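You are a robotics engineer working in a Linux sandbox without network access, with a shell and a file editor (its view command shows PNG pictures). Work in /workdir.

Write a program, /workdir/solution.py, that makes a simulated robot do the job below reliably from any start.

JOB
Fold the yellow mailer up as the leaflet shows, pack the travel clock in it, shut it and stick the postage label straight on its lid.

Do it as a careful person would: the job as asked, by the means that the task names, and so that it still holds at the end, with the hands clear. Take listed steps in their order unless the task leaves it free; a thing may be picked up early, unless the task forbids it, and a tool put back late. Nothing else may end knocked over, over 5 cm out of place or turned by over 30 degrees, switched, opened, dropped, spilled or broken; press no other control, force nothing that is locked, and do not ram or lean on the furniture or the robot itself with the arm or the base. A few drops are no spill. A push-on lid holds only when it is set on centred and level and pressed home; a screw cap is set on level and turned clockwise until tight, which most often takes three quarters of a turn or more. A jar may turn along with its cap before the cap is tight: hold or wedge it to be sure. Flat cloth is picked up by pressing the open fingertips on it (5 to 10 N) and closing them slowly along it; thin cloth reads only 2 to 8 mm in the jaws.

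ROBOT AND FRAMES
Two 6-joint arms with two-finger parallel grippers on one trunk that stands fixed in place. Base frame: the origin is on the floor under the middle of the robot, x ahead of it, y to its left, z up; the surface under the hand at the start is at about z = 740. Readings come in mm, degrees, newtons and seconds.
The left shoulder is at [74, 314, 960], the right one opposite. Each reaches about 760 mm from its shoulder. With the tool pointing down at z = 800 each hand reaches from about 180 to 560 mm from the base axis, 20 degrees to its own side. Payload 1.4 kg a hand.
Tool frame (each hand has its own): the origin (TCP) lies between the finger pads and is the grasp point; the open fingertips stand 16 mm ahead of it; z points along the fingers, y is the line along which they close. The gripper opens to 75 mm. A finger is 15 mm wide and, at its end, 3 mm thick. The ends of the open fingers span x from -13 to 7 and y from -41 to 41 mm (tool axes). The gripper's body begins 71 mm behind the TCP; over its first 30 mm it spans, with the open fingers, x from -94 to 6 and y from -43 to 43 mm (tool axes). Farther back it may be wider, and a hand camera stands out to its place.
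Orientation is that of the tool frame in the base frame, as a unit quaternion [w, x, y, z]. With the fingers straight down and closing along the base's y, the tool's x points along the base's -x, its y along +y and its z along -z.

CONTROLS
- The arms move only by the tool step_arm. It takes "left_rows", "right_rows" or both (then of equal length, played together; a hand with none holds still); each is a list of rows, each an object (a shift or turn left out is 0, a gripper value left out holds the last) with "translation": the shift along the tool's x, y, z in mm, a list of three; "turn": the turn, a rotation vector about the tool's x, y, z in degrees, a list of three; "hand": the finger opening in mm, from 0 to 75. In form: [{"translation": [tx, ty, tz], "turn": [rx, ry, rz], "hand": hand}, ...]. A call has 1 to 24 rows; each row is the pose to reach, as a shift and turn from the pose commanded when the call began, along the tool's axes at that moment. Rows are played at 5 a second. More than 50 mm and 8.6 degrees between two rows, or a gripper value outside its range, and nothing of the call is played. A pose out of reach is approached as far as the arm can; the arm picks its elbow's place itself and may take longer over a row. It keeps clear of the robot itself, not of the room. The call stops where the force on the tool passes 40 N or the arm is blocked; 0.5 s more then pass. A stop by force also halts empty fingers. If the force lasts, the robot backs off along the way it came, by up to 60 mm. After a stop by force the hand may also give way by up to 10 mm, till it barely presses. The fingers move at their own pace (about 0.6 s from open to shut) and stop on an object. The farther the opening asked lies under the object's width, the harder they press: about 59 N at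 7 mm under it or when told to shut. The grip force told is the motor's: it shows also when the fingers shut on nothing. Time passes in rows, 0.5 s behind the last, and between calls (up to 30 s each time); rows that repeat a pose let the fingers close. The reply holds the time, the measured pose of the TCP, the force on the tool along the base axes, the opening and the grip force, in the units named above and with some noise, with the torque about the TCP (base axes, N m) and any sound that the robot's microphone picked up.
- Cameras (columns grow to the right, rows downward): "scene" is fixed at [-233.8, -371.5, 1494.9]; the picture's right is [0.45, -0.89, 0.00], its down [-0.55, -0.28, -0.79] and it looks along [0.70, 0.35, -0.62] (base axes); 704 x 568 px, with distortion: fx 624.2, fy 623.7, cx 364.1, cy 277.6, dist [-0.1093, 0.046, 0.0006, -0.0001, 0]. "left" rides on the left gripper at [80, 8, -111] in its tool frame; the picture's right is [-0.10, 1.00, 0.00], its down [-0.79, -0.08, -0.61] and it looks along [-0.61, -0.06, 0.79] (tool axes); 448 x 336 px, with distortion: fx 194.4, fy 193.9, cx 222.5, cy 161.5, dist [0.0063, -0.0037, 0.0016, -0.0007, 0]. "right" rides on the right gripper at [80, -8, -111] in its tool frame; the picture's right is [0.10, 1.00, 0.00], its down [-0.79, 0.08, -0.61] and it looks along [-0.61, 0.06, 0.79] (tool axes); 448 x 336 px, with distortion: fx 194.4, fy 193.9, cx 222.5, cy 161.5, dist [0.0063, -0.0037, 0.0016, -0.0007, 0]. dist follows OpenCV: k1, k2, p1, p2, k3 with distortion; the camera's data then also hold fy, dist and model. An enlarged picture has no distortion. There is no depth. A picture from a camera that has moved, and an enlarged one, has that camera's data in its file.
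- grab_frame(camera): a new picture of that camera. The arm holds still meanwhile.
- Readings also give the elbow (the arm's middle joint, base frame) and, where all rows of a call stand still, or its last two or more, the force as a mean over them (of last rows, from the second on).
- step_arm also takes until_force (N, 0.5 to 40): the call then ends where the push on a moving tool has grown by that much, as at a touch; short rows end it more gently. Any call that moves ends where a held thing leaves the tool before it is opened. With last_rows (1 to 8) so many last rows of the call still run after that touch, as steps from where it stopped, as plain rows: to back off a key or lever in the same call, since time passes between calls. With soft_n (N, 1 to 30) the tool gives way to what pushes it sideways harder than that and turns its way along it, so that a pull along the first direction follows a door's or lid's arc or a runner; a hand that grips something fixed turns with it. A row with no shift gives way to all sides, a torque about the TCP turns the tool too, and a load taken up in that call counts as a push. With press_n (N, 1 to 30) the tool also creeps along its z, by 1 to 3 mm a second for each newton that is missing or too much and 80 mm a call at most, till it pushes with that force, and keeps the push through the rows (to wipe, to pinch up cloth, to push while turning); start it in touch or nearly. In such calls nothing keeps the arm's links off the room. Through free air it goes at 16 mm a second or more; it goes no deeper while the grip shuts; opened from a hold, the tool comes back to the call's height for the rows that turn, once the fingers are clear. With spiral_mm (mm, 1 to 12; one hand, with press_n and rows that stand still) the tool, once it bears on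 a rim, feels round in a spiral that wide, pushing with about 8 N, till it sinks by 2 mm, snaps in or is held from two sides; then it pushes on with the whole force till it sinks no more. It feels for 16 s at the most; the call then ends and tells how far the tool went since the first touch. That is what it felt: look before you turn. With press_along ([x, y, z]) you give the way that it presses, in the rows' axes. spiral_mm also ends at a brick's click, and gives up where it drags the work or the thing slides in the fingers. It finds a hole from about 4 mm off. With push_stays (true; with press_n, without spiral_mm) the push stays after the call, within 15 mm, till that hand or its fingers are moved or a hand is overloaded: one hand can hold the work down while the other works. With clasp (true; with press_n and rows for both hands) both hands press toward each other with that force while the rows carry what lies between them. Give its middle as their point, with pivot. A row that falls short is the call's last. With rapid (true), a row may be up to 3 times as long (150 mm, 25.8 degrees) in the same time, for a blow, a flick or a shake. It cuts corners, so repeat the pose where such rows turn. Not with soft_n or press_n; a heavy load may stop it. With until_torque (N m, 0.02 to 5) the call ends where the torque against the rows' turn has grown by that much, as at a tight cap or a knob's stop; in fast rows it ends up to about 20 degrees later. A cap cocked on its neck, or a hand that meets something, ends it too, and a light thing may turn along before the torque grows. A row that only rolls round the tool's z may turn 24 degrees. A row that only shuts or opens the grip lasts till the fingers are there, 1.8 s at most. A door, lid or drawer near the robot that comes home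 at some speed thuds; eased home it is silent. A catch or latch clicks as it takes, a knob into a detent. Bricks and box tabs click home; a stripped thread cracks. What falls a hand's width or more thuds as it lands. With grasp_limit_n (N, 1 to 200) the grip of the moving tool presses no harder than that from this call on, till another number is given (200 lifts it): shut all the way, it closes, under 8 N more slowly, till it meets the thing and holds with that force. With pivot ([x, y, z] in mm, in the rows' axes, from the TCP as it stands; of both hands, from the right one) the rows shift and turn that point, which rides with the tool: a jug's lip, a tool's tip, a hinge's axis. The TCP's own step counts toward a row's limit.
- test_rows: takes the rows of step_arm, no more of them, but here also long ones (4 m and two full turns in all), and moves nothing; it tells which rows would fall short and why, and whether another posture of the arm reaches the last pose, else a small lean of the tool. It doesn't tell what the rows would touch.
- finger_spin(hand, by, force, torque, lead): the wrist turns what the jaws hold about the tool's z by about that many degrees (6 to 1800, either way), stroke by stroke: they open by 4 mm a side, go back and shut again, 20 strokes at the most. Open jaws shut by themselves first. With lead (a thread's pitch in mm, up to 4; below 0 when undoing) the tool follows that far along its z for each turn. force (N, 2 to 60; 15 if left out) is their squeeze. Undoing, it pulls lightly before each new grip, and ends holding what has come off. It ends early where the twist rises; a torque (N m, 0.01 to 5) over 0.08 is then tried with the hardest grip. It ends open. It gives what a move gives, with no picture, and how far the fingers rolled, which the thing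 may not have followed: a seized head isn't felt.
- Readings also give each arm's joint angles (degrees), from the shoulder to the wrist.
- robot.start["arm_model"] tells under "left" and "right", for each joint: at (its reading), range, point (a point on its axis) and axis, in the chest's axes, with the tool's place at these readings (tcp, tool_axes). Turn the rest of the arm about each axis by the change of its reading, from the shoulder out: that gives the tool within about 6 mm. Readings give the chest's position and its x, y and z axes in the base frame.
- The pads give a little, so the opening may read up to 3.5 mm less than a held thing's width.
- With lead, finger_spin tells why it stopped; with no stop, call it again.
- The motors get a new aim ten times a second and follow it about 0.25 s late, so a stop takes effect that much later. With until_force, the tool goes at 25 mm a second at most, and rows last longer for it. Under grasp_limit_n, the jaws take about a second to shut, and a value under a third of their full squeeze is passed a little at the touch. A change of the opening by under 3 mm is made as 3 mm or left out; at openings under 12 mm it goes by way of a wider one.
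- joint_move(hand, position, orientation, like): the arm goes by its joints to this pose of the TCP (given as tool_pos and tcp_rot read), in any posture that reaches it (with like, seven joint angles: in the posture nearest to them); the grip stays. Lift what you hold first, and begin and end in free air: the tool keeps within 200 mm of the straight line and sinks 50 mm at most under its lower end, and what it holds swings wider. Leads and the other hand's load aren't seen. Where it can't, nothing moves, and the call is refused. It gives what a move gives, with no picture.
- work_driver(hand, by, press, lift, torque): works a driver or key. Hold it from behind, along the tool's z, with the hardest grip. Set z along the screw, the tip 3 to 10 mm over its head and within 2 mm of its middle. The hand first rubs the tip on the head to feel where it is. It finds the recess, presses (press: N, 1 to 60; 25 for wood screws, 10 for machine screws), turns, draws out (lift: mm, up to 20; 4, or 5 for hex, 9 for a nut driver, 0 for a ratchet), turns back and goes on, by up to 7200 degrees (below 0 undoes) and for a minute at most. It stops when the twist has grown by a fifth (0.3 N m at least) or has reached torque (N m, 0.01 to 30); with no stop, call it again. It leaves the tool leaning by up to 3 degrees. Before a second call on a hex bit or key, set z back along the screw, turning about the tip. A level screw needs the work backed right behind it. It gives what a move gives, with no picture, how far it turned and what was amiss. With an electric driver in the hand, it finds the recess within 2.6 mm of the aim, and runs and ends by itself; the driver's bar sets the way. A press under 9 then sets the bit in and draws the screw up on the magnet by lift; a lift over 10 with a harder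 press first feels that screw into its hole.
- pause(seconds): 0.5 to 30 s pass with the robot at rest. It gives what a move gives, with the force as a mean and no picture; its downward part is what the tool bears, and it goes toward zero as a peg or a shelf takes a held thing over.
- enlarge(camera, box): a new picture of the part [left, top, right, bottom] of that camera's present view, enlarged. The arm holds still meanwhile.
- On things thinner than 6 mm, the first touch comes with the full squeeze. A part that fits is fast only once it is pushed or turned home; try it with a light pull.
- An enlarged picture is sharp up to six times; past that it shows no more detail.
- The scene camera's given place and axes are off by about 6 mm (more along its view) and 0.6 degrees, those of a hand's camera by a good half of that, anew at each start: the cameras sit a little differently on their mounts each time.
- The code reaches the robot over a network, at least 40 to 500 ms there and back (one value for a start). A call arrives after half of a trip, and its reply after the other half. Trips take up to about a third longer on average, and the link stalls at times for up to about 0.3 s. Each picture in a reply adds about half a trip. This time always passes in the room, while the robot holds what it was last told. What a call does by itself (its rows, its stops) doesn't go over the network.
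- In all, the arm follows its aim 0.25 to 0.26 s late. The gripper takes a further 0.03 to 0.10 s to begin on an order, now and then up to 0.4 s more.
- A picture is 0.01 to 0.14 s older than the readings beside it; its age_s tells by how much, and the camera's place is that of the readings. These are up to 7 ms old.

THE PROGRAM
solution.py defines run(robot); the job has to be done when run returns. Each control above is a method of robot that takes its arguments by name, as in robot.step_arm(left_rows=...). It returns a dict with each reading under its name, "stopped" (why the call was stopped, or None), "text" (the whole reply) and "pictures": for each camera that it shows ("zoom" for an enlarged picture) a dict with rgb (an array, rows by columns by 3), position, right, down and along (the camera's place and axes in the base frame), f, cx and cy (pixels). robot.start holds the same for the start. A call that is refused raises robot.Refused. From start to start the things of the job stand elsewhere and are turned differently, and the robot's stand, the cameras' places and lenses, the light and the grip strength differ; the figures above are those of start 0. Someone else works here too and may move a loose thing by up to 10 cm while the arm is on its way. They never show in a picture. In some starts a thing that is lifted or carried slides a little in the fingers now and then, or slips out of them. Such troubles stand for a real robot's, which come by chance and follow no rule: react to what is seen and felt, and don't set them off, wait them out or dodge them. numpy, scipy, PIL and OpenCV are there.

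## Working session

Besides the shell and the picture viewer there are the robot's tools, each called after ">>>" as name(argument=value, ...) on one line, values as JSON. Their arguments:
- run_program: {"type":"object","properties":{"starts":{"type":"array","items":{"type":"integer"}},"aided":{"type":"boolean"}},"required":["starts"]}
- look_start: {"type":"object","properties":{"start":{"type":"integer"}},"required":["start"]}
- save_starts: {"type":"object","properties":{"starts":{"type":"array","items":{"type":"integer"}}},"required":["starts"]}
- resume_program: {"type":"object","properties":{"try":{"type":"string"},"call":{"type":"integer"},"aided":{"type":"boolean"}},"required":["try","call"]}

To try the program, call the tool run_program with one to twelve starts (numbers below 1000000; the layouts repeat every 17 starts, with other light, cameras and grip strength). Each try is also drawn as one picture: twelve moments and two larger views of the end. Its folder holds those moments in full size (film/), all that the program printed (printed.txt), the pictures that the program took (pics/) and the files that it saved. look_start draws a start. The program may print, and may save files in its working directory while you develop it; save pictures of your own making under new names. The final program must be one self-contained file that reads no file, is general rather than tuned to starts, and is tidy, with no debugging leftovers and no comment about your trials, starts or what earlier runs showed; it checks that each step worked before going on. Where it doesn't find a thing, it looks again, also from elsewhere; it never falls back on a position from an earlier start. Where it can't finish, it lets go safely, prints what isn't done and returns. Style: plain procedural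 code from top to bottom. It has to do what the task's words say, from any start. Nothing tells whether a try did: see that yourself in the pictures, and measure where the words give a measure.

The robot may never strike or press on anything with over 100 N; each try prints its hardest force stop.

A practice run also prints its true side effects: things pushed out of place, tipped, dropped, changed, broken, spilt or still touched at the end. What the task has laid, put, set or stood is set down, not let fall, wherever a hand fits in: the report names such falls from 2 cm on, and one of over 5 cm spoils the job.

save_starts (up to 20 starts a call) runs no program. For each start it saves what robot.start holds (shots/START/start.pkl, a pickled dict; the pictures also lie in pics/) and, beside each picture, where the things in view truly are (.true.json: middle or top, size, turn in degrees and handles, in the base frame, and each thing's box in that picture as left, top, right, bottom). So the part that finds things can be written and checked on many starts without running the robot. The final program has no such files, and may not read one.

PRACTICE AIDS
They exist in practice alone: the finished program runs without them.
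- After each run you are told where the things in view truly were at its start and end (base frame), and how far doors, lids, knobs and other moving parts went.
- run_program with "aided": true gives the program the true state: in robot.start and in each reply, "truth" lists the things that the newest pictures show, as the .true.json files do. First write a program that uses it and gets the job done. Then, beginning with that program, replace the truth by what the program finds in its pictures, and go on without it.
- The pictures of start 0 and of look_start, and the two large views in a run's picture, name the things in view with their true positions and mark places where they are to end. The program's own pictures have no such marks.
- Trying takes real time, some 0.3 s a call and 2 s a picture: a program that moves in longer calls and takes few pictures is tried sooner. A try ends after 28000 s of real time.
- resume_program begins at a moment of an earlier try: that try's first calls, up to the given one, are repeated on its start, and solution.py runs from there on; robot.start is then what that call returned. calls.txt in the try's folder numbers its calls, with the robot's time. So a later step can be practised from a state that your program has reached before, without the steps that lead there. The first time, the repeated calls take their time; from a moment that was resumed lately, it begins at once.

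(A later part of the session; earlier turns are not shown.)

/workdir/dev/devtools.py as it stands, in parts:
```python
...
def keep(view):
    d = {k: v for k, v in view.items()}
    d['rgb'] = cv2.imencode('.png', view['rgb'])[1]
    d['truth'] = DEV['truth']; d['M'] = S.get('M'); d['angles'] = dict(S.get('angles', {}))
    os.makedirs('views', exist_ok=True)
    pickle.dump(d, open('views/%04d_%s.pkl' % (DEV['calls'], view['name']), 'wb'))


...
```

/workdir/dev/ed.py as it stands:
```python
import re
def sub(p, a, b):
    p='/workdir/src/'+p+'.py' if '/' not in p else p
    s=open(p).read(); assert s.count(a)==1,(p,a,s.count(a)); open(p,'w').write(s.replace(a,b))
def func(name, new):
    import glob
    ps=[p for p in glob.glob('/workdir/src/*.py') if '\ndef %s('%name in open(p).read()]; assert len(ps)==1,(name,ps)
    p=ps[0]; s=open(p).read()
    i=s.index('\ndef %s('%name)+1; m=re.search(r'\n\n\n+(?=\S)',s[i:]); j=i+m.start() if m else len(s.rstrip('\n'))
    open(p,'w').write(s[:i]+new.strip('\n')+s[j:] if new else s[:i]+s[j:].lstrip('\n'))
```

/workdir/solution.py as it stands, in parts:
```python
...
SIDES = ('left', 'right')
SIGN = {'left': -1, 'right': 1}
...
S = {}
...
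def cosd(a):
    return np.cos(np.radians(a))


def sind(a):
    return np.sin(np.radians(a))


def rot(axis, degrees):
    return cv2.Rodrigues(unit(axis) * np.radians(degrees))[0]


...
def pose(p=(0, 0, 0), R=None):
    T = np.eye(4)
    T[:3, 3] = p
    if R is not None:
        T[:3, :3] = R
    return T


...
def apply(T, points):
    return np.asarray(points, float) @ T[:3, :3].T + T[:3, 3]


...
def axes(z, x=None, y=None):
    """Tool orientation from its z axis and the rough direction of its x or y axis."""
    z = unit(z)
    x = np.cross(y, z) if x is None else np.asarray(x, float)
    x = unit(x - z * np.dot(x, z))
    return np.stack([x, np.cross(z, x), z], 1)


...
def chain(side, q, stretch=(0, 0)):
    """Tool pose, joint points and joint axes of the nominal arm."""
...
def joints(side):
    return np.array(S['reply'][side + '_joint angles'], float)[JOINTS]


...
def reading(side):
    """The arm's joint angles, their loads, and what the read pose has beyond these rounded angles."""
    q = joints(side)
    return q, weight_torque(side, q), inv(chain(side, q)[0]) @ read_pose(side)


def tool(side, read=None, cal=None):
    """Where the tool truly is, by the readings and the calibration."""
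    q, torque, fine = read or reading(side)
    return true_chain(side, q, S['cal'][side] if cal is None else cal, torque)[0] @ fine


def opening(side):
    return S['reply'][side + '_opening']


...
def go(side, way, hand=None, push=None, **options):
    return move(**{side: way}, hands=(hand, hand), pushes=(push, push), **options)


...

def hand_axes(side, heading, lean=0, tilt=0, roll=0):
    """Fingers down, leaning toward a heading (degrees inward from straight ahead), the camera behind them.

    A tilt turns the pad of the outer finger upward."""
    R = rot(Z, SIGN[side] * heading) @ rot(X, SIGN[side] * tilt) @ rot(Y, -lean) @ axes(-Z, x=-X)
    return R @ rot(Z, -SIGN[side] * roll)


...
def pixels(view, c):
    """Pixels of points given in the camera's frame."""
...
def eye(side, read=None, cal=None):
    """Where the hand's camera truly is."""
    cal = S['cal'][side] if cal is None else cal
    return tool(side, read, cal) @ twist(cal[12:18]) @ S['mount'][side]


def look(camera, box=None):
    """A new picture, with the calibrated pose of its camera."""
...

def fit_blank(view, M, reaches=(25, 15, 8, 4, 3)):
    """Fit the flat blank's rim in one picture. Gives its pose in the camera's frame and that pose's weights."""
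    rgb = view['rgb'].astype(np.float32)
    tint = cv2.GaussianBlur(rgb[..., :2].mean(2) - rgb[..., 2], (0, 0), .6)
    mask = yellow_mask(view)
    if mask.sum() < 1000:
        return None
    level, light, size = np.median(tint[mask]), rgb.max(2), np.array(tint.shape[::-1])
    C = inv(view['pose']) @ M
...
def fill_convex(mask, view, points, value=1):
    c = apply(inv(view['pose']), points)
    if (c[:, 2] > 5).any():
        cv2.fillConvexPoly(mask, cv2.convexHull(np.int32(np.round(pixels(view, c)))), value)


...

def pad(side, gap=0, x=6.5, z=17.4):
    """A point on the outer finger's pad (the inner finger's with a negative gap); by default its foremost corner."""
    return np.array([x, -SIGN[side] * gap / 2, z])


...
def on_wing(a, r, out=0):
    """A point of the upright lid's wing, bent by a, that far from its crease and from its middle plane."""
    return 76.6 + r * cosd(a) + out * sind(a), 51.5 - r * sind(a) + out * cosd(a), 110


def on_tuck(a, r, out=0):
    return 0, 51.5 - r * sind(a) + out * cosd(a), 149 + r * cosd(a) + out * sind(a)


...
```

```bash
cd /workdir && cat src/e_cal.py src/f_fit.py; sed -n '/^def label_goal/,/^def lay_label/p' src/i_things.py
```

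```text
# ---------------------------------------------------------------- calibration

def finger_corners(gap):
    """The corners of the two fingertips that stand out in the hand camera's picture."""
    return np.array([[5.8, -gap / 2 - 1.3, 16], [5.8, gap / 2 + 1.3, 16]])


def sight_fingertips(side):
    """Rays from the hand's camera to its two fingertips, or None against a dark background."""
    corners = apply(inv(S['mount'][side]), finger_corners(opening(side)))
    col, row = pixels(S['robot'].start['pictures'][side], corners).mean(0)
    view = look(side, [col - 76, row - 57, col + 76, row + 57])
    zoom = view['f'] / S['robot'].start['pictures'][side]['f']
    found = []
    for q in pixels(view, corners):
        left, top = np.maximum(q - zoom * np.array([20, 18]), 0).astype(int)
        patch = view['rgb'][top:top + int(42 * zoom), left:left + int(40 * zoom)].max(2)
        patch = cv2.resize(cv2.GaussianBlur(patch, (0, 0), .7), None, fx=3, fy=3, interpolation=cv2.INTER_CUBIC)
        dark, bright = np.percentile(patch, [5, 70])
        labels = cv2.connectedComponents(np.uint8(patch < (dark + bright) / 2))[1]
        if bright - dark < 40 or not labels[-1].any():
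            return None
        rows, cols = np.nonzero(labels == np.bincount(labels[-1][labels[-1] > 0]).argmax())
        if rows.min() == 0:
            return None
        found.append([left + (cols[rows < rows.min() + 3 * zoom].mean() + .5) / 3 - .5, top + rows.min() / 3 - .5])
    seen = rays(view, found)[:, :2]
    expected = corners[:, :2] / corners[:, 2:]
    gap = np.abs(np.diff(seen - expected, axis=0)[0])
    return (seen, opening(side)) if gap[0] < .06 and gap[1] < .015 else None


def fit_calibration(sights, tips):
    """Fit both arms' errors, their cameras' mounts and the blank's place to all sightings."""
    count, M0 = len(CAL_SPREAD), S['M']

    def arm_misses(side, x, M):
        cal = x * CAL_SPREAD
        misses = [x] + [weight @ untwist(inv(eye(side, read, cal) @ C) @ M) for read, C, weight in sights[side]]
        for seen, gap in tips[side]:
            c = apply(inv(twist(cal[12:18]) @ S['mount'][side]), finger_corners(gap))
            misses.append((c[:, :2] / c[:, 2:] - seen).ravel() / .0012)
        return np.concatenate(misses)

    def misses(x):
        M = M0 @ flat(*x[-3:], z=0)
        return np.r_[arm_misses('left', x[:count], M), arm_misses('right', x[count:-3], M), x[-3:] / 30]
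    first = np.r_[S['cal']['left'] / CAL_SPREAD, S['cal']['right'] / CAL_SPREAD, 0, 0, 0]
    fit = least_squares(misses, first, loss='soft_l1', f_scale=2.5, max_nfev=15)
    S['M'] = M0 @ flat(*fit.x[-3:], z=0)
    for side, x in zip(SIDES, (fit.x[:count], fit.x[count:-3])):
        before = tool(side)
        S['cal'][side] = x * CAL_SPREAD
        S['aim'][side] = tool(side) @ inv(before) @ S['aim'][side]
    note('cal', round(fit.cost), len(fit.fun), S['M'][:3, 3], yaw_of(S['M']), S['cal']['left'][:6], S['cal']['right'][:6])


def lookout(side, heading=40):
    return tip_at([290, -SIGN[side] * 210 + 30, 945], hand_axes(side, heading, -5))


def find_blank():
    for heading in (40, 10, 70):
        move(lookout('left', heading), lookout('right', heading), hands=(75, 75))
        for side in SIDES:
            learn_lag(side)
        views = [look(side) for side in SIDES]
        rough = search_blank(views)
        for view in views:
            fit = fit_blank(view, rough) if rough is not None else None
            if fit:
                T = view['pose'] @ fit[0]
                S['M'] = flat(T[0, 3], T[1, 3], yaw_of(T))
                note('found', S['M'][:2, 3], round(yaw_of(T), 1))
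                return views
    raise Failed('the flat mailer was not found')


def tour(side, count, height):
    """Look at the flat blank from several postures of one arm. Gives the pictures and sightings of the fingertips."""
    views, tips = [], []
    middle = flat(*np.clip(S['M'][:2, 3], [345, 20], [385, 130]), -90) @ inv(S['M'])
    for x, y, z, *posture in [(100, 0, 100, 45, 28, 0), (80, 0, 50, 0, 30, 15), (60, 40, 55, 25, 0, 0), (45, 20, 40, 90, 34, 0),
                              (40, 0, 60, 90, 34, 25), (45, 120, 50, 90, 35, 0), (90, 100, 60, 5, 20, 20), (150, 10, 55, 0, 5, 10),
                              (130, 0, 45, 75, 30, -10), (70, 40, 95, 90, 50, 0), (30, 30, 70, 90, 32, -35)][:count]:
        go(side, middle @ at(side, (x, y, z + height), *posture), hold=1)
        learn_lag(side)
        views.append(look(side))
        if len(tips) < 2:
            tips += filter(None, [sight_fingertips(side)])
    go(side, lookout(side))
    return views, tips


def sight_blank(view):
    """The arm's readings for a picture, the blank's pose before its camera and the weights of that pose; or None."""
    fit = fit_blank({**view, 'pose': eye(view['name'], view['read'])}, S['M'])
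    for tilt in ((5, 0), (-5, 0), (0, 5), (0, -5)):
        fit = fit or fit_blank({**view, 'pose': view['pose'] @ twist([0, 0, 0, *tilt, 0])}, S['M'])
    slack = np.diag([.4, .4, .3, .08, .08, .08]) ** 2
    return fit and (view['read'], fit[0], np.linalg.cholesky(np.linalg.inv(fit[1] + slack)).T)


def calibrate(count, height):
    """Calibrate both arms on the flat blank. The resting hand watches that the blank stays where it is meanwhile."""
    for _ in range(4):
        find_blank()
        views, tips, still = {}, {}, True
        for side in SIDES:
            before = look(OTHER[side])
            views[side], tips[side] = tour(side, count, height)
            after = look(OTHER[side])
            changed = (yellow_mask(before) != yellow_mask(after)) & (hand_mask(before) + hand_mask(after) == 0)
            still = still and cv2.erode(np.uint8(changed), np.ones((3, 3))).sum() < .02 * yellow_mask(before).sum()
        for _ in range(2 * still):
            sights = {side: list(filter(None, map(sight_blank, views[side]))) for side in SIDES}
            note('sights', [(len(sights[side]), len(tips[side])) for side in SIDES])
            fit_calibration(sights, tips)
            if all(len(sights[side]) >= .75 * count and tips[side] for side in SIDES):
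                return
    raise Failed('the arms could not be calibrated')


# ---------------------------------------------------------------- following the mailer's shape

NAMES = list(PANELS)


def panel_map():
    """The number of the panel at each square millimetre of the flat blank."""
    raster = np.full((501, 501), -1, np.int32)
    for k, name in enumerate(NAMES):
        cv2.fillPoly(raster, [np.int32(np.array(PANELS[name][3]) + 250.5)], k)
    return raster


PANEL_MAP = panel_map()


def panel_at(points):
    cell = np.clip(points[..., :2] + 250.5, 0, 500).astype(int)
    return PANEL_MAP[cell[..., 1], cell[..., 0]]


def panel_edges():
    """Points on all panels' outlines: place, outward normal, panel, and the crease that they lie on or -1."""
    rows = np.array([[*e, k] for k, name in enumerate(NAMES) for e in edge_points(PANELS[name][3], 5)])
    own, beyond = rows[:, 4].astype(int), panel_at(rows[:, :2] + 3.5 * rows[:, 2:4])
    parents = np.array([NAMES.index(PANELS[name][0] or 'floor') for name in NAMES])
    crease = np.where(beyond < 0, -1, np.where(parents[own] == beyond, own, np.where(parents[beyond] == own, beyond, -1)))
    return np.c_[rows[:, :2], np.full(len(rows), CARD / 2)], np.c_[rows[:, 2:4], np.zeros(len(rows))], own, crease


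EDGE, EDGE_OUT, EDGE_PANEL, EDGE_CREASE = panel_edges()


def fill_convex(mask, view, points, value=1):
    c = apply(inv(view['pose']), points)
    if (c[:, 2] > 5).any():
        cv2.fillConvexPoly(mask, cv2.convexHull(np.int32(np.round(pixels(view, c)))), value)


def hand_mask(view):
    """Where the two hands are in a picture."""
    mask = np.zeros(view['rgb'].shape[:2], np.uint8)
    for side, (T, gap, _) in view['tools'].items():
        for k, part in enumerate(hand_parts(gap)):
            if side != view['name'] or k not in (1, 2):
                fill_convex(mask, view, apply(T, part))
    return cv2.dilate(mask, np.ones((7, 7), np.uint8))


def prepare(view):
    rgb = cv2.GaussianBlur(view['rgb'].astype(np.float32), (0, 0), .6)
    light = rgb[..., :2].mean(2) + 10
    view['tint'] = np.clip(((light - 10 - rgb[..., 2]) / light - .22) / .36, 0, 1)
    view['shade'], view['yellow'], view['hands'] = np.log(light), yellow_mask(view), hand_mask(view)
    return view


def placed_edges(angles, faces, chosen=slice(None)):
    """The edge points on the given faces (+1: the inside) and their outward normals, in the mailer's frame."""
    T = np.array(list(panel_poses(angles).values()))[EDGE_PANEL[chosen]]
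    points = EDGE[chosen] + np.outer(faces, Z) * CARD / 2
    return np.einsum('nij,nj->ni', T[:, :3, :3], points) + T[:, :3, 3], np.einsum('nij,nj->ni', T[:, :3, :3], EDGE_OUT[chosen])


def shape_mask(view, M, angles):
    """Where the mailer should be in a picture."""
    mask = np.zeros(view['yellow'].shape, np.uint8)
    for name, T in panel_poses(angles).items():
        for z in (0, CARD / 2, CARD):
            cv2.fillPoly(mask, [np.int32(project(view, apply(M @ T, [(x, y, z) for x, y in PANELS[name][3]])) * 8)], 1, shift=3)
    return mask


def shown_edges(view, M, angles):
    """The edge points that a picture should show: numbers, faces, pixels, outward directions, and which are on the outline."""
    eye, backs = apply(inv(M), view['pose'][:3, 3]), [inv(T) for T in panel_poses(angles).values()]
    eyes = np.array([apply(B, eye) for B in backs]) - Z * CARD / 2
    near = np.sign(eyes[EDGE_PANEL, 2])
    points, out = placed_edges(angles, near)
    bent = np.array([abs(angles.get(name, 0)) > 30 for name in NAMES] + [True])
    ok = bent[EDGE_CREASE] & (np.abs(eyes[EDGE_PANEL, 2]) > .04 * np.linalg.norm(points - eye, axis=1))
    for k, B in enumerate(backs):
        p = apply(B, points) - Z * CARD / 2
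        crossing = p + (eyes[k] - p) * (p[:, 2] / (p[:, 2] - eyes[k, 2] + 1e-9))[:, None]
        ok &= ~((p[:, 2] * eyes[k, 2] < 0) & (panel_at(crossing) == k))
    faces = np.where((((eye - points) * out).sum(1) > 0) & (EDGE_CREASE < 0), 0, near)
    points = placed_edges(angles, faces)[0]
    C = inv(view['pose']) @ M
    q = pixels(view, apply(C, points))
    ok &= (apply(C, points)[:, 2] > 20) & (q > 6).all(1) & (q < np.array(view['tint'].shape[::-1]) - 7).all(1)
    chosen = np.nonzero(ok)[0]
    chosen = chosen[view['hands'][np.int32(q[chosen, 1]), np.int32(q[chosen, 0])] == 0]
    points, out, q = points[chosen], out[chosen], q[chosen]
    face_normals = np.array([B[2, :3] for B in backs])[EDGE_PANEL[chosen]]
    normal = (pixels(view, apply(C, points + np.cross(face_normals, out))) - q)[:, ::-1] * [-1, 1] * near[chosen, None]
    normal /= np.linalg.norm(normal, axis=1)[:, None] + 1e-9
    return chosen, faces[chosen], q, normal, sample(shape_mask(view, M, angles), q + 2 * normal) == 0


def edge_steps(view, q, normal, outline, reach):
    """Along each normal, where the yellow ends (on the outline) or its shade changes (within it), and how clearly."""
    steps = np.arange(-reach - 1, reach + 1.1, .5)
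    line = q[:, None] + steps[:, None] * normal[:, None]
    tint, shade = sample(view['tint'], line), sample(view['shade'], line)
    fall = np.where(outline[:, None], tint[:, :-4] - tint[:, 4:], 1.5 * np.abs(shade[:, :-4] - shade[:, 4:]) * tint[:, :-4] * tint[:, 4:])
    return strongest(fall * (1 - .3 * np.abs(steps[2:-2]) / reach), steps[2:-2])


def match(view, M, angles):
    """How well a shape of the mailer covers the yellow in a picture and lies on its edges."""
    _, _, q, normal, outline = shown_edges(view, M, angles)
    edges = (np.minimum(edge_steps(view, q, normal, outline, 2)[1], .3) - .15)[~outline].sum() / .15 if len(q) else 0
    return 3 * edges - ((shape_mask(view, M, angles) != view['yellow']) & (view['hands'] == 0)).sum()


def scan_crease(views, name, candidates):
    """Set a crease to the angle that fits the pictures best."""
    S['angles'][name] = float(max(candidates, key=lambda a: sum(match(v, S['M'], {**S['angles'], name: a}) for v in views)))


def refine(views, loose, reaches=(10, 6, 4, 3)):
    """Fit the mailer's place and its creases, the loose ones above all, to the pictures. Gives the share of the outline found."""
    M0, angles0 = S['M'], dict(S['angles'])
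    names = [name for name in NAMES[1:] if (angles0[name] or name in loose) and name not in S['locked']]
    x = np.zeros(3 + len(names) + 6 * len(views))
    scale = np.r_[20, 20, 10, [8 if name in loose else 3 for name in names], [1, 1, 1, .25, .25, .25] * len(views)]

    def unpack(x):
        cameras = [v['pose'] @ twist(d) for v, d in zip(views, x[3 + len(names):].reshape(-1, 6))]
        return M0 @ flat(*x[:3], z=0), {**angles0, **{n: angles0[n] + d for n, d in zip(names, x[3:])}}, cameras

    def misses(x):
        M, angles, cameras = unpack(x)
        return np.concatenate([((pixels(v, apply(inv(C) @ M, placed_edges(angles, faces, chosen)[0])) - q) * normal).sum(1)
                               for v, C, (chosen, faces, q, normal, _) in zip(views, cameras, found)])
    for reach in reaches:
        M, angles, cameras = unpack(x)
        found, shown = [], 1
        for view, C in zip(views, cameras):
            chosen, faces, q, normal, outline = shown_edges({**view, 'pose': C}, M, angles)
            shift, height = edge_steps(view, q, normal, outline, reach)
            found.append([a[height > .2] for a in (chosen, faces, q + shift[:, None] * normal, normal, outline)])
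            shown += outline.sum()
        outline = np.concatenate([f[4] for f in found])
        r = misses(x)
        jac = np.array([(misses(x + .01 * e) - r) / .01 for e in np.eye(len(x))]).T
        step = np.zeros(len(x))
        for width in np.geomspace(reach, max(.8, reach / 4), 8):
            w = np.where(outline, 1, .25 * (reach < 5)) / (1 + ((r + jac @ step) / width) ** 2) ** 2
            step = -np.linalg.solve(jac.T * w @ jac + np.diag(6 / scale ** 2), jac.T @ (w * r) + 6 * x / scale ** 2)
        x = x + step
    S['M'], S['angles'], _ = unpack(x)
    return (np.abs(misses(x))[outline] < 1.5).sum() / shown


def relocate(views):
    """Search a wide area for the mailer in its known shape."""
    points = placed_edges(S['angles'], np.zeros(len(EDGE)))[0][::5]
    shifts = np.array([(x, y, 0) for x in range(-150, 151, 6) for y in range(-150, 151, 6)])
    votes = [cv2.GaussianBlur(np.where(v['hands'], .7, v['yellow']).astype(np.float32), (0, 0), 3) for v in views]
    best = (0, S['M'])
    for turn in range(-48, 49, 6):
        M = S['M'] @ flat(0, 0, turn, 0)
        score = sum(sample(vote, project(v, apply(M, points) + shifts[:, None])).mean(1) for v, vote in zip(views, votes))
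        best = max(best, (score.max(), pose(shifts[score.argmax()]) @ M), key=lambda b: b[0])
    S['M'] = best[1]


def stray_share(views):
    """The share of the mailer's yellow that lies outside its fitted shape."""
    stray, whole = 0, 1
    for view in views:
        shape = shape_mask(view, S['M'], S['angles'])
        parts = cv2.connectedComponents(np.uint8(view['yellow'] & (view['hands'] == 0)))[1]
        mailer = (parts > 0) & np.isin(parts, parts[shape > 0])
        stray += (mailer & (cv2.dilate(shape, np.ones((7, 7))) == 0)).sum()
        whole += mailer.sum()
    return stray / whole


def survey(views, ranges, shapes):
    """Bring the mailer's place and its creases up to date, and tell how well they fit the pictures (1 at best).

    ranges tells which creases may have moved and how far; the shapes are tried in turn until one fits."""
    M, results = S['M'], []
    for wide, angles in [(wide, angles) for wide in (False, True) for angles in shapes]:
        S['M'], S['angles'] = M, dict(angles)
        if wide:
            relocate(views)
        refine(views, (), (16, 10, 6))
        for name in NAMES:
            if name in ranges and name not in S['locked']:
                scan_crease(views, name, np.arange(ranges[name][0], ranges[name][1] + 1, 4))
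        results.append((refine(views, ranges) - 3 * stray_share(views), S['M'], S['angles']))
        fitted(results[-1][0], stray_share(views), inv(M) @ S['M'])
        if results[-1][0] > .85:
            break
    score, S['M'], S['angles'] = max(results, key=lambda r: r[0])
    return score


def on_panel(name, x, y, z=CARD / 2, angles=None):
    """The frame of a panel at a point of it, in the base frame."""
    return S['M'] @ panel_poses({**S['angles'], **(angles or {})})[name] @ pose([x, y, z])


def label_goal(slope=0):
    """The label's place on the lid, its near end raised by an angle."""
    return S['M'] @ pose([21, 1.5, 50]) @ about([0, LABEL[1] / 2, 0], X, -slope)


def label_posture(L):
    """How the fingers may stand to the label on the feeder: their skew and their pitch, as flat as may be."""
    for pitch in (30, 36, 42, 48, 54):
        for skew in (-10, 0, 10, -20):
            if all(wrist_points('right', label_grip(L, skew, pitch, y, z), 40) is not None for y, z in ((-24, 5), (-48, 24), (-15, 50))):
                return skew, pitch
    raise Failed('the label is out of reach')


def take_label():
    """Peel the label off the feeder and hold it over the lid. Gives its pose there, or None if it is not in the fingers."""
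    def jaws(gap, lift, below=0, depth=16):
        edge = -14 - 28 * cosd(lift), 28 * sind(lift)
        return label_grip(L, skew, pitch, *edge, TIP + [0, gap / 2 - below, -depth]), None, gap
    lookouts = [watch('left', (-30, y, 55), heading, lean, 140) for y, heading, lean in ((20, 98, 35), (40, 102, 22), (20, 98, 48))]
    go('left', lookouts[0], 75)
    L = seek('right', spot_label, 'label')
    for lean in (20, 32):
        go('right', tip_at(L[:3, 3], hand_axes('right', np.clip(yaw_of(L) + 90, -25, 25), lean), [0, 0, 125]), hold=1)
        near = spot_label(look('right'))
        if near is not None:
            L = near
            break
    skew, pitch = label_posture(L)
    before = jaws(48, 0, 13, -14)[0]
    way = [raised(before @ pose(14 * Z), 72), raised(before @ pose(-2 * Z), 25), before]
    go('right', way, 48, rows=3, hold=1)
    L = fit_label(look('right'), L, (5, 5, 5, 1, 1, 3))
    note('   label', None if L is None else untwist(inv(near) @ L))
    if L is None:
        go('right', way[::-1])
        return None
    go('right', jaws(48, 0, 13), rows=5, hold=1)
    go('right', [jaws(gap, share * pitch) for gap, share in ((30, .1), (14, .55), (0, .85), (0, .85))], rows=3)
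    go('right', [label_grip(L, skew, pitch + 3, -13, z) for z in (53, 80)], mm=6)
    hover = label_grip(label_goal(), skew, 33, -11, 60)
    go('right', [shifted(hover, 110, 0, 45), raised(hover, 15), hover])
    for lookout in lookouts:
        go('left', lookout, hold=2)
        view = look('left')
        for turn in (0, -16, 16):
            L = fit_label(view, tool('right') @ inv(label_grip(np.eye(4), skew + turn, -6, -27)), HANGING, (16, 10, 6, 3, 2))
            if L is not None:
                note('   hanging', untwist(inv(tool('right') @ inv(label_grip(np.eye(4), skew, -6, -27))) @ L))
                return L
    return None


def lay_label(L):
```

```bash
cd /workdir && python3 - <<'E'
import sys; sys.path.insert(0,'dev')
from ed import *
func('look','''def look(side, box=None):
    """A new picture of a hand's camera, or of a part of its view, with the camera's calibrated pose."""
    if box is None:
        view = dict(S['robot'].grab_frame(camera=side)['pictures'][side])
    else:
        view = dict(S['robot'].enlarge(camera=side, box=[int(v) for v in box])['pictures']['zoom'])
    view.update(name=side, pose=eye(side), read=reading(side), tools={hand: (tool(hand), opening(hand)) for hand in SIDES})
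    keep(view)
    return view
''')
sub('f_fit',"for side, (T, gap, _) in view['tools'].items():","for side, (T, gap) in view['tools'].items():")
E
grep -n "'tools'" src/*.py dev/*.py | cut -c1-160; ./fin; cat > dev/unused.py <<'E'
import ast,collections,re
s=open('/workdir/solution.py').read(); t=ast.parse(s)
loads=collections.Counter(n.id for n in ast.walk(t) if isinstance(n,ast.Name) and isinstance(n.ctx,ast.Load))
tops=[]
for n in t.body:
    if isinstance(n,(ast.FunctionDef,ast.ClassDef)): tops.append(n.name)
    elif isinstance(n,ast.Assign): tops+=[m.id for x in n.targets for m in ast.walk(x) if isinstance(m,ast.Name)]
    elif isinstance(n,(ast.Import,ast.ImportFrom)): tops+=[a.asname or a.name for a in n.names]
print('unused top',[n for n in tops if not loads[n]], 'dups',[n for n,c in collections.Counter(tops).items() if c>1])
import builtins
calls=collections.defaultdict(list)
for n in ast.walk(t):
    if isinstance(n,ast.Call) and isinstance(n.func,ast.Name): calls[n.func.id].append(n)
for f in ast.walk(t):
    if isinstance(f,ast.FunctionDef):
        L={n.id for n in ast.walk(f) if isinstance(n,ast.Name) and isinstance(n.ctx,ast.Load)}
        St={n.id for n in ast.walk(f) if isinstance(n,ast.Name) and isinstance(n.ctx,ast.Store)}|{a.arg for a in f.args.args}
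        u=St-L-{'_'}
        if u: print('unused in',f.name,u)
        if f in t.body:
            allst=St|{a.arg for n in ast.walk(f) if isinstance(n,ast.arguments) for a in n.args+[x for x in (n.vararg,n.kwarg) if x]}|{n.name for n in ast.walk(f) if isinstance(n,(ast.FunctionDef,ast.ExceptHandler))}
            und=L-allst-set(tops)-set(dir(builtins))
            if und: print('UNDEFINED in',f.name,und)
            sh=(allst-{f.name})&set(tops)
            if sh: print('shadows in',f.name,sh)
        a=f.args.args; nd=len(f.args.defaults)
        for i in range(len(a)-nd,len(a)):
            if calls[f.name] and not any(len(c.args)>i or any(isinstance(x,ast.Starred) for x in c.args) or any(k.arg in(a[i].arg,None) for k in c.keywords) for c in calls[f.name]):
                print('default never set',f.name,a[i].arg)
print(sorted(set(re.findall(r"S\['(\w+)'\]",s))))
print([l for l in s.split('\n') if '#' in l])
E
python3 dev/unused.py
```

```text
src/f_fit.py:43:    for side, (T, gap) in view['tools'].items():
dev/c2.py:10:        side=v['name']; T,gap,q=v['tools'][side]
dev/m.py:12:        v=dict(st['pictures'][c]); v['pose']=camera_pose(v); v['name']=c; v['tools']={side: (tool(side), opening(side), joints(side)) for side in SI
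1856 lines; longest 144
unused top ['run'] dups []
unused in learn_lag {'T'}
default never set hand_axes roll
default never set fit_blank reaches
shadows in panel_edges {'own'}
default never set fill_convex value
shadows in shown_edges {'eye'}
default never set pad z
default never set on_wing out
shadows in take_label {'lookout'}
['M', 'adrift', 'aim', 'angles', 'cal', 'chest', 'clicks', 'cmd', 'edge', 'hand', 'lag', 'lags', 'locked', 'model', 'mount', 'place', 'push', 'q', 'reply', 'robot', 'way']
['# ---------------------------------------------------------------- geometry', '# ---------------------------------------------------------------- arms', '# The soft wrist joints trail the others, so they are commanded ahead by this share of a row.', "# An arm's calibration: joint offsets, base pose, camera mount, sag per N m, link stretch.", '# ---------------------------------------------------------------- cameras', '# ---------------------------------------------------------------- the mailer', "# The mailer's frame: origin under the middle of its floor, x to the right, y toward the lid.", '# ---------------------------------------------------------------- calibration', "# ---------------------------------------------------------------- following the mailer's shape", '# ---------------------------------------------------------------- folding', '# A crease springs back the less, the longer it is held.', '# ---------------------------------------------------------------- shutting', '# ---------------------------------------------------------------- the clock and the label', '# ---------------------------------------------------------------- the job']
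```

```bash
cd /workdir && python3 - <<'E'
import sys; sys.path.insert(0,'dev')
from ed import *
sub('b_arm',"""    q = joints(side)
    T, p, a = chain(side, q)
    now, cmd""","""    q = joints(side)
    _, p, a = chain(side, q)
    now, cmd""")
sub('b_arm',"def hand_axes(side, heading, lean=0, tilt=0, roll=0):","def hand_axes(side, heading, lean=0, tilt=0):")
sub('b_arm',"""    R = rot(Z, SIGN[side] * heading) @ rot(X, SIGN[side] * tilt) @ rot(Y, -lean) @ axes(-Z, x=-X)
    return R @ rot(Z, -SIGN[side] * roll)
""","""    return rot(Z, SIGN[side] * heading) @ rot(X, SIGN[side] * tilt) @ rot(Y, -lean) @ axes(-Z, x=-X)
""")
sub('d_blank',"def fit_blank(view, M, reaches=(25, 15, 8, 4, 3)):","def fit_blank(view, M):")
sub('d_blank',"    for reach in reaches:","    for reach in (25, 15, 8, 4, 3):")
sub('f_fit',"""    own, beyond = rows""","""    panel, beyond = rows""")
sub('f_fit',"np.where(parents[own] == beyond, own, np.where(parents[beyond] == own, beyond, -1)))","np.where(parents[panel] == beyond, panel, np.where(parents[beyond] == panel, beyond, -1)))")
sub('f_fit',"np.zeros(len(rows))], own, crease","np.zeros(len(rows))], panel, crease")
sub('f_fit',"def fill_convex(mask, view, points, value=1):","def fill_convex(mask, view, points):")
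sub('f_fit',"pixels(view, c)))), value)","pixels(view, c)))), 1)")
sub('f_fit',"    eye, backs = apply","    camera, backs = apply")
sub('f_fit',"apply(B, eye) for B","apply(B, camera) for B")
sub('f_fit',"np.linalg.norm(points - eye, axis=1)","np.linalg.norm(points - camera, axis=1)")
sub('f_fit',"(((eye - points) * out)","(((camera - points) * out)")
sub('g_fold',"def pad(side, gap=0, x=6.5, z=17.4):","def pad(side, gap=0, x=6.5):")
sub('g_fold',"-SIGN[side] * gap / 2, z])","-SIGN[side] * gap / 2, 17.4])")
func('on_wing','''def on_wing(a, r):
    """A point of the upright lid's wing, bent by a, that far from its crease."""
    return 76.6 + r * cosd(a), 51.5 - r * sind(a), 110
''')
sub('h_shut',"""def on_tuck(a, r, out=0):
""","""def on_tuck(a, r, out=0):
    \"\"\"A point of the upright lid's tuck flap, bent by a, that far from its crease and from its middle plane.\"\"\"
""")
sub('i_things',"""    for lookout in lookouts:
        go('left', lookout, hold=2)""","""    for T in lookouts:
        go('left', T, hold=2)""")
sub('a_geom',"S = {}\n","""# What is known at present: the arms' calibration, aims and last readings, the mailer's pose 'M' and its creases' 'angles'.
S = {}
""")
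E
./dry t | grep -E "slab|hands|short|table|Error|seconds" | cut -c1-200; ./fin; python3 dev/unused.py | head -5; rm -rf src_bak6; cp -r src src_bak6; cp solution.py final_v1.py
```

```text
close_sides:117 turn_ears_in:97 perform:37 attempt:28 fold_ears:279 twist_wing:199 !l:lw=-4 !lshort=-2
seconds 673.8
1857 lines; longest 144
unused top ['run'] dups []
['M', 'adrift', 'aim', 'angles', 'cal', 'chest', 'clicks', 'cmd', 'edge', 'hand', 'lag', 'lags', 'locked', 'model', 'mount', 'place', 'push', 'q', 'reply', 'robot', 'way']
["# What is known at present: the arms' calibration, aims and last readings, the mailer's pose 'M' and its creases' 'angles'.", '# ---------------------------------------------------------------- geometry', '# ---------------------------------------------------------------- arms', '# The soft wrist joints trail the others, so they are commanded ahead by this share of a row.', "# An arm's calibration: joint offsets, base pose, camera mount, sag per N m, link stretch.", '# ---------------------------------------------------------------- cameras', '# ---------------------------------------------------------------- the mailer', "# The mailer's frame: origin under the middle of its floor, x to the right, y toward the lid.", '# ---------------------------------------------------------------- calibration', "# ---------------------------------------------------------------- following the mailer's shape", '# ---------------------------------------------------------------- folding', '# A crease springs back the less, the longer it is held.', '# ---------------------------------------------------------------- shutting', '# ---------------------------------------------------------------- the clock and the label', '# ----------------------------------------------------------------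 the job']
```

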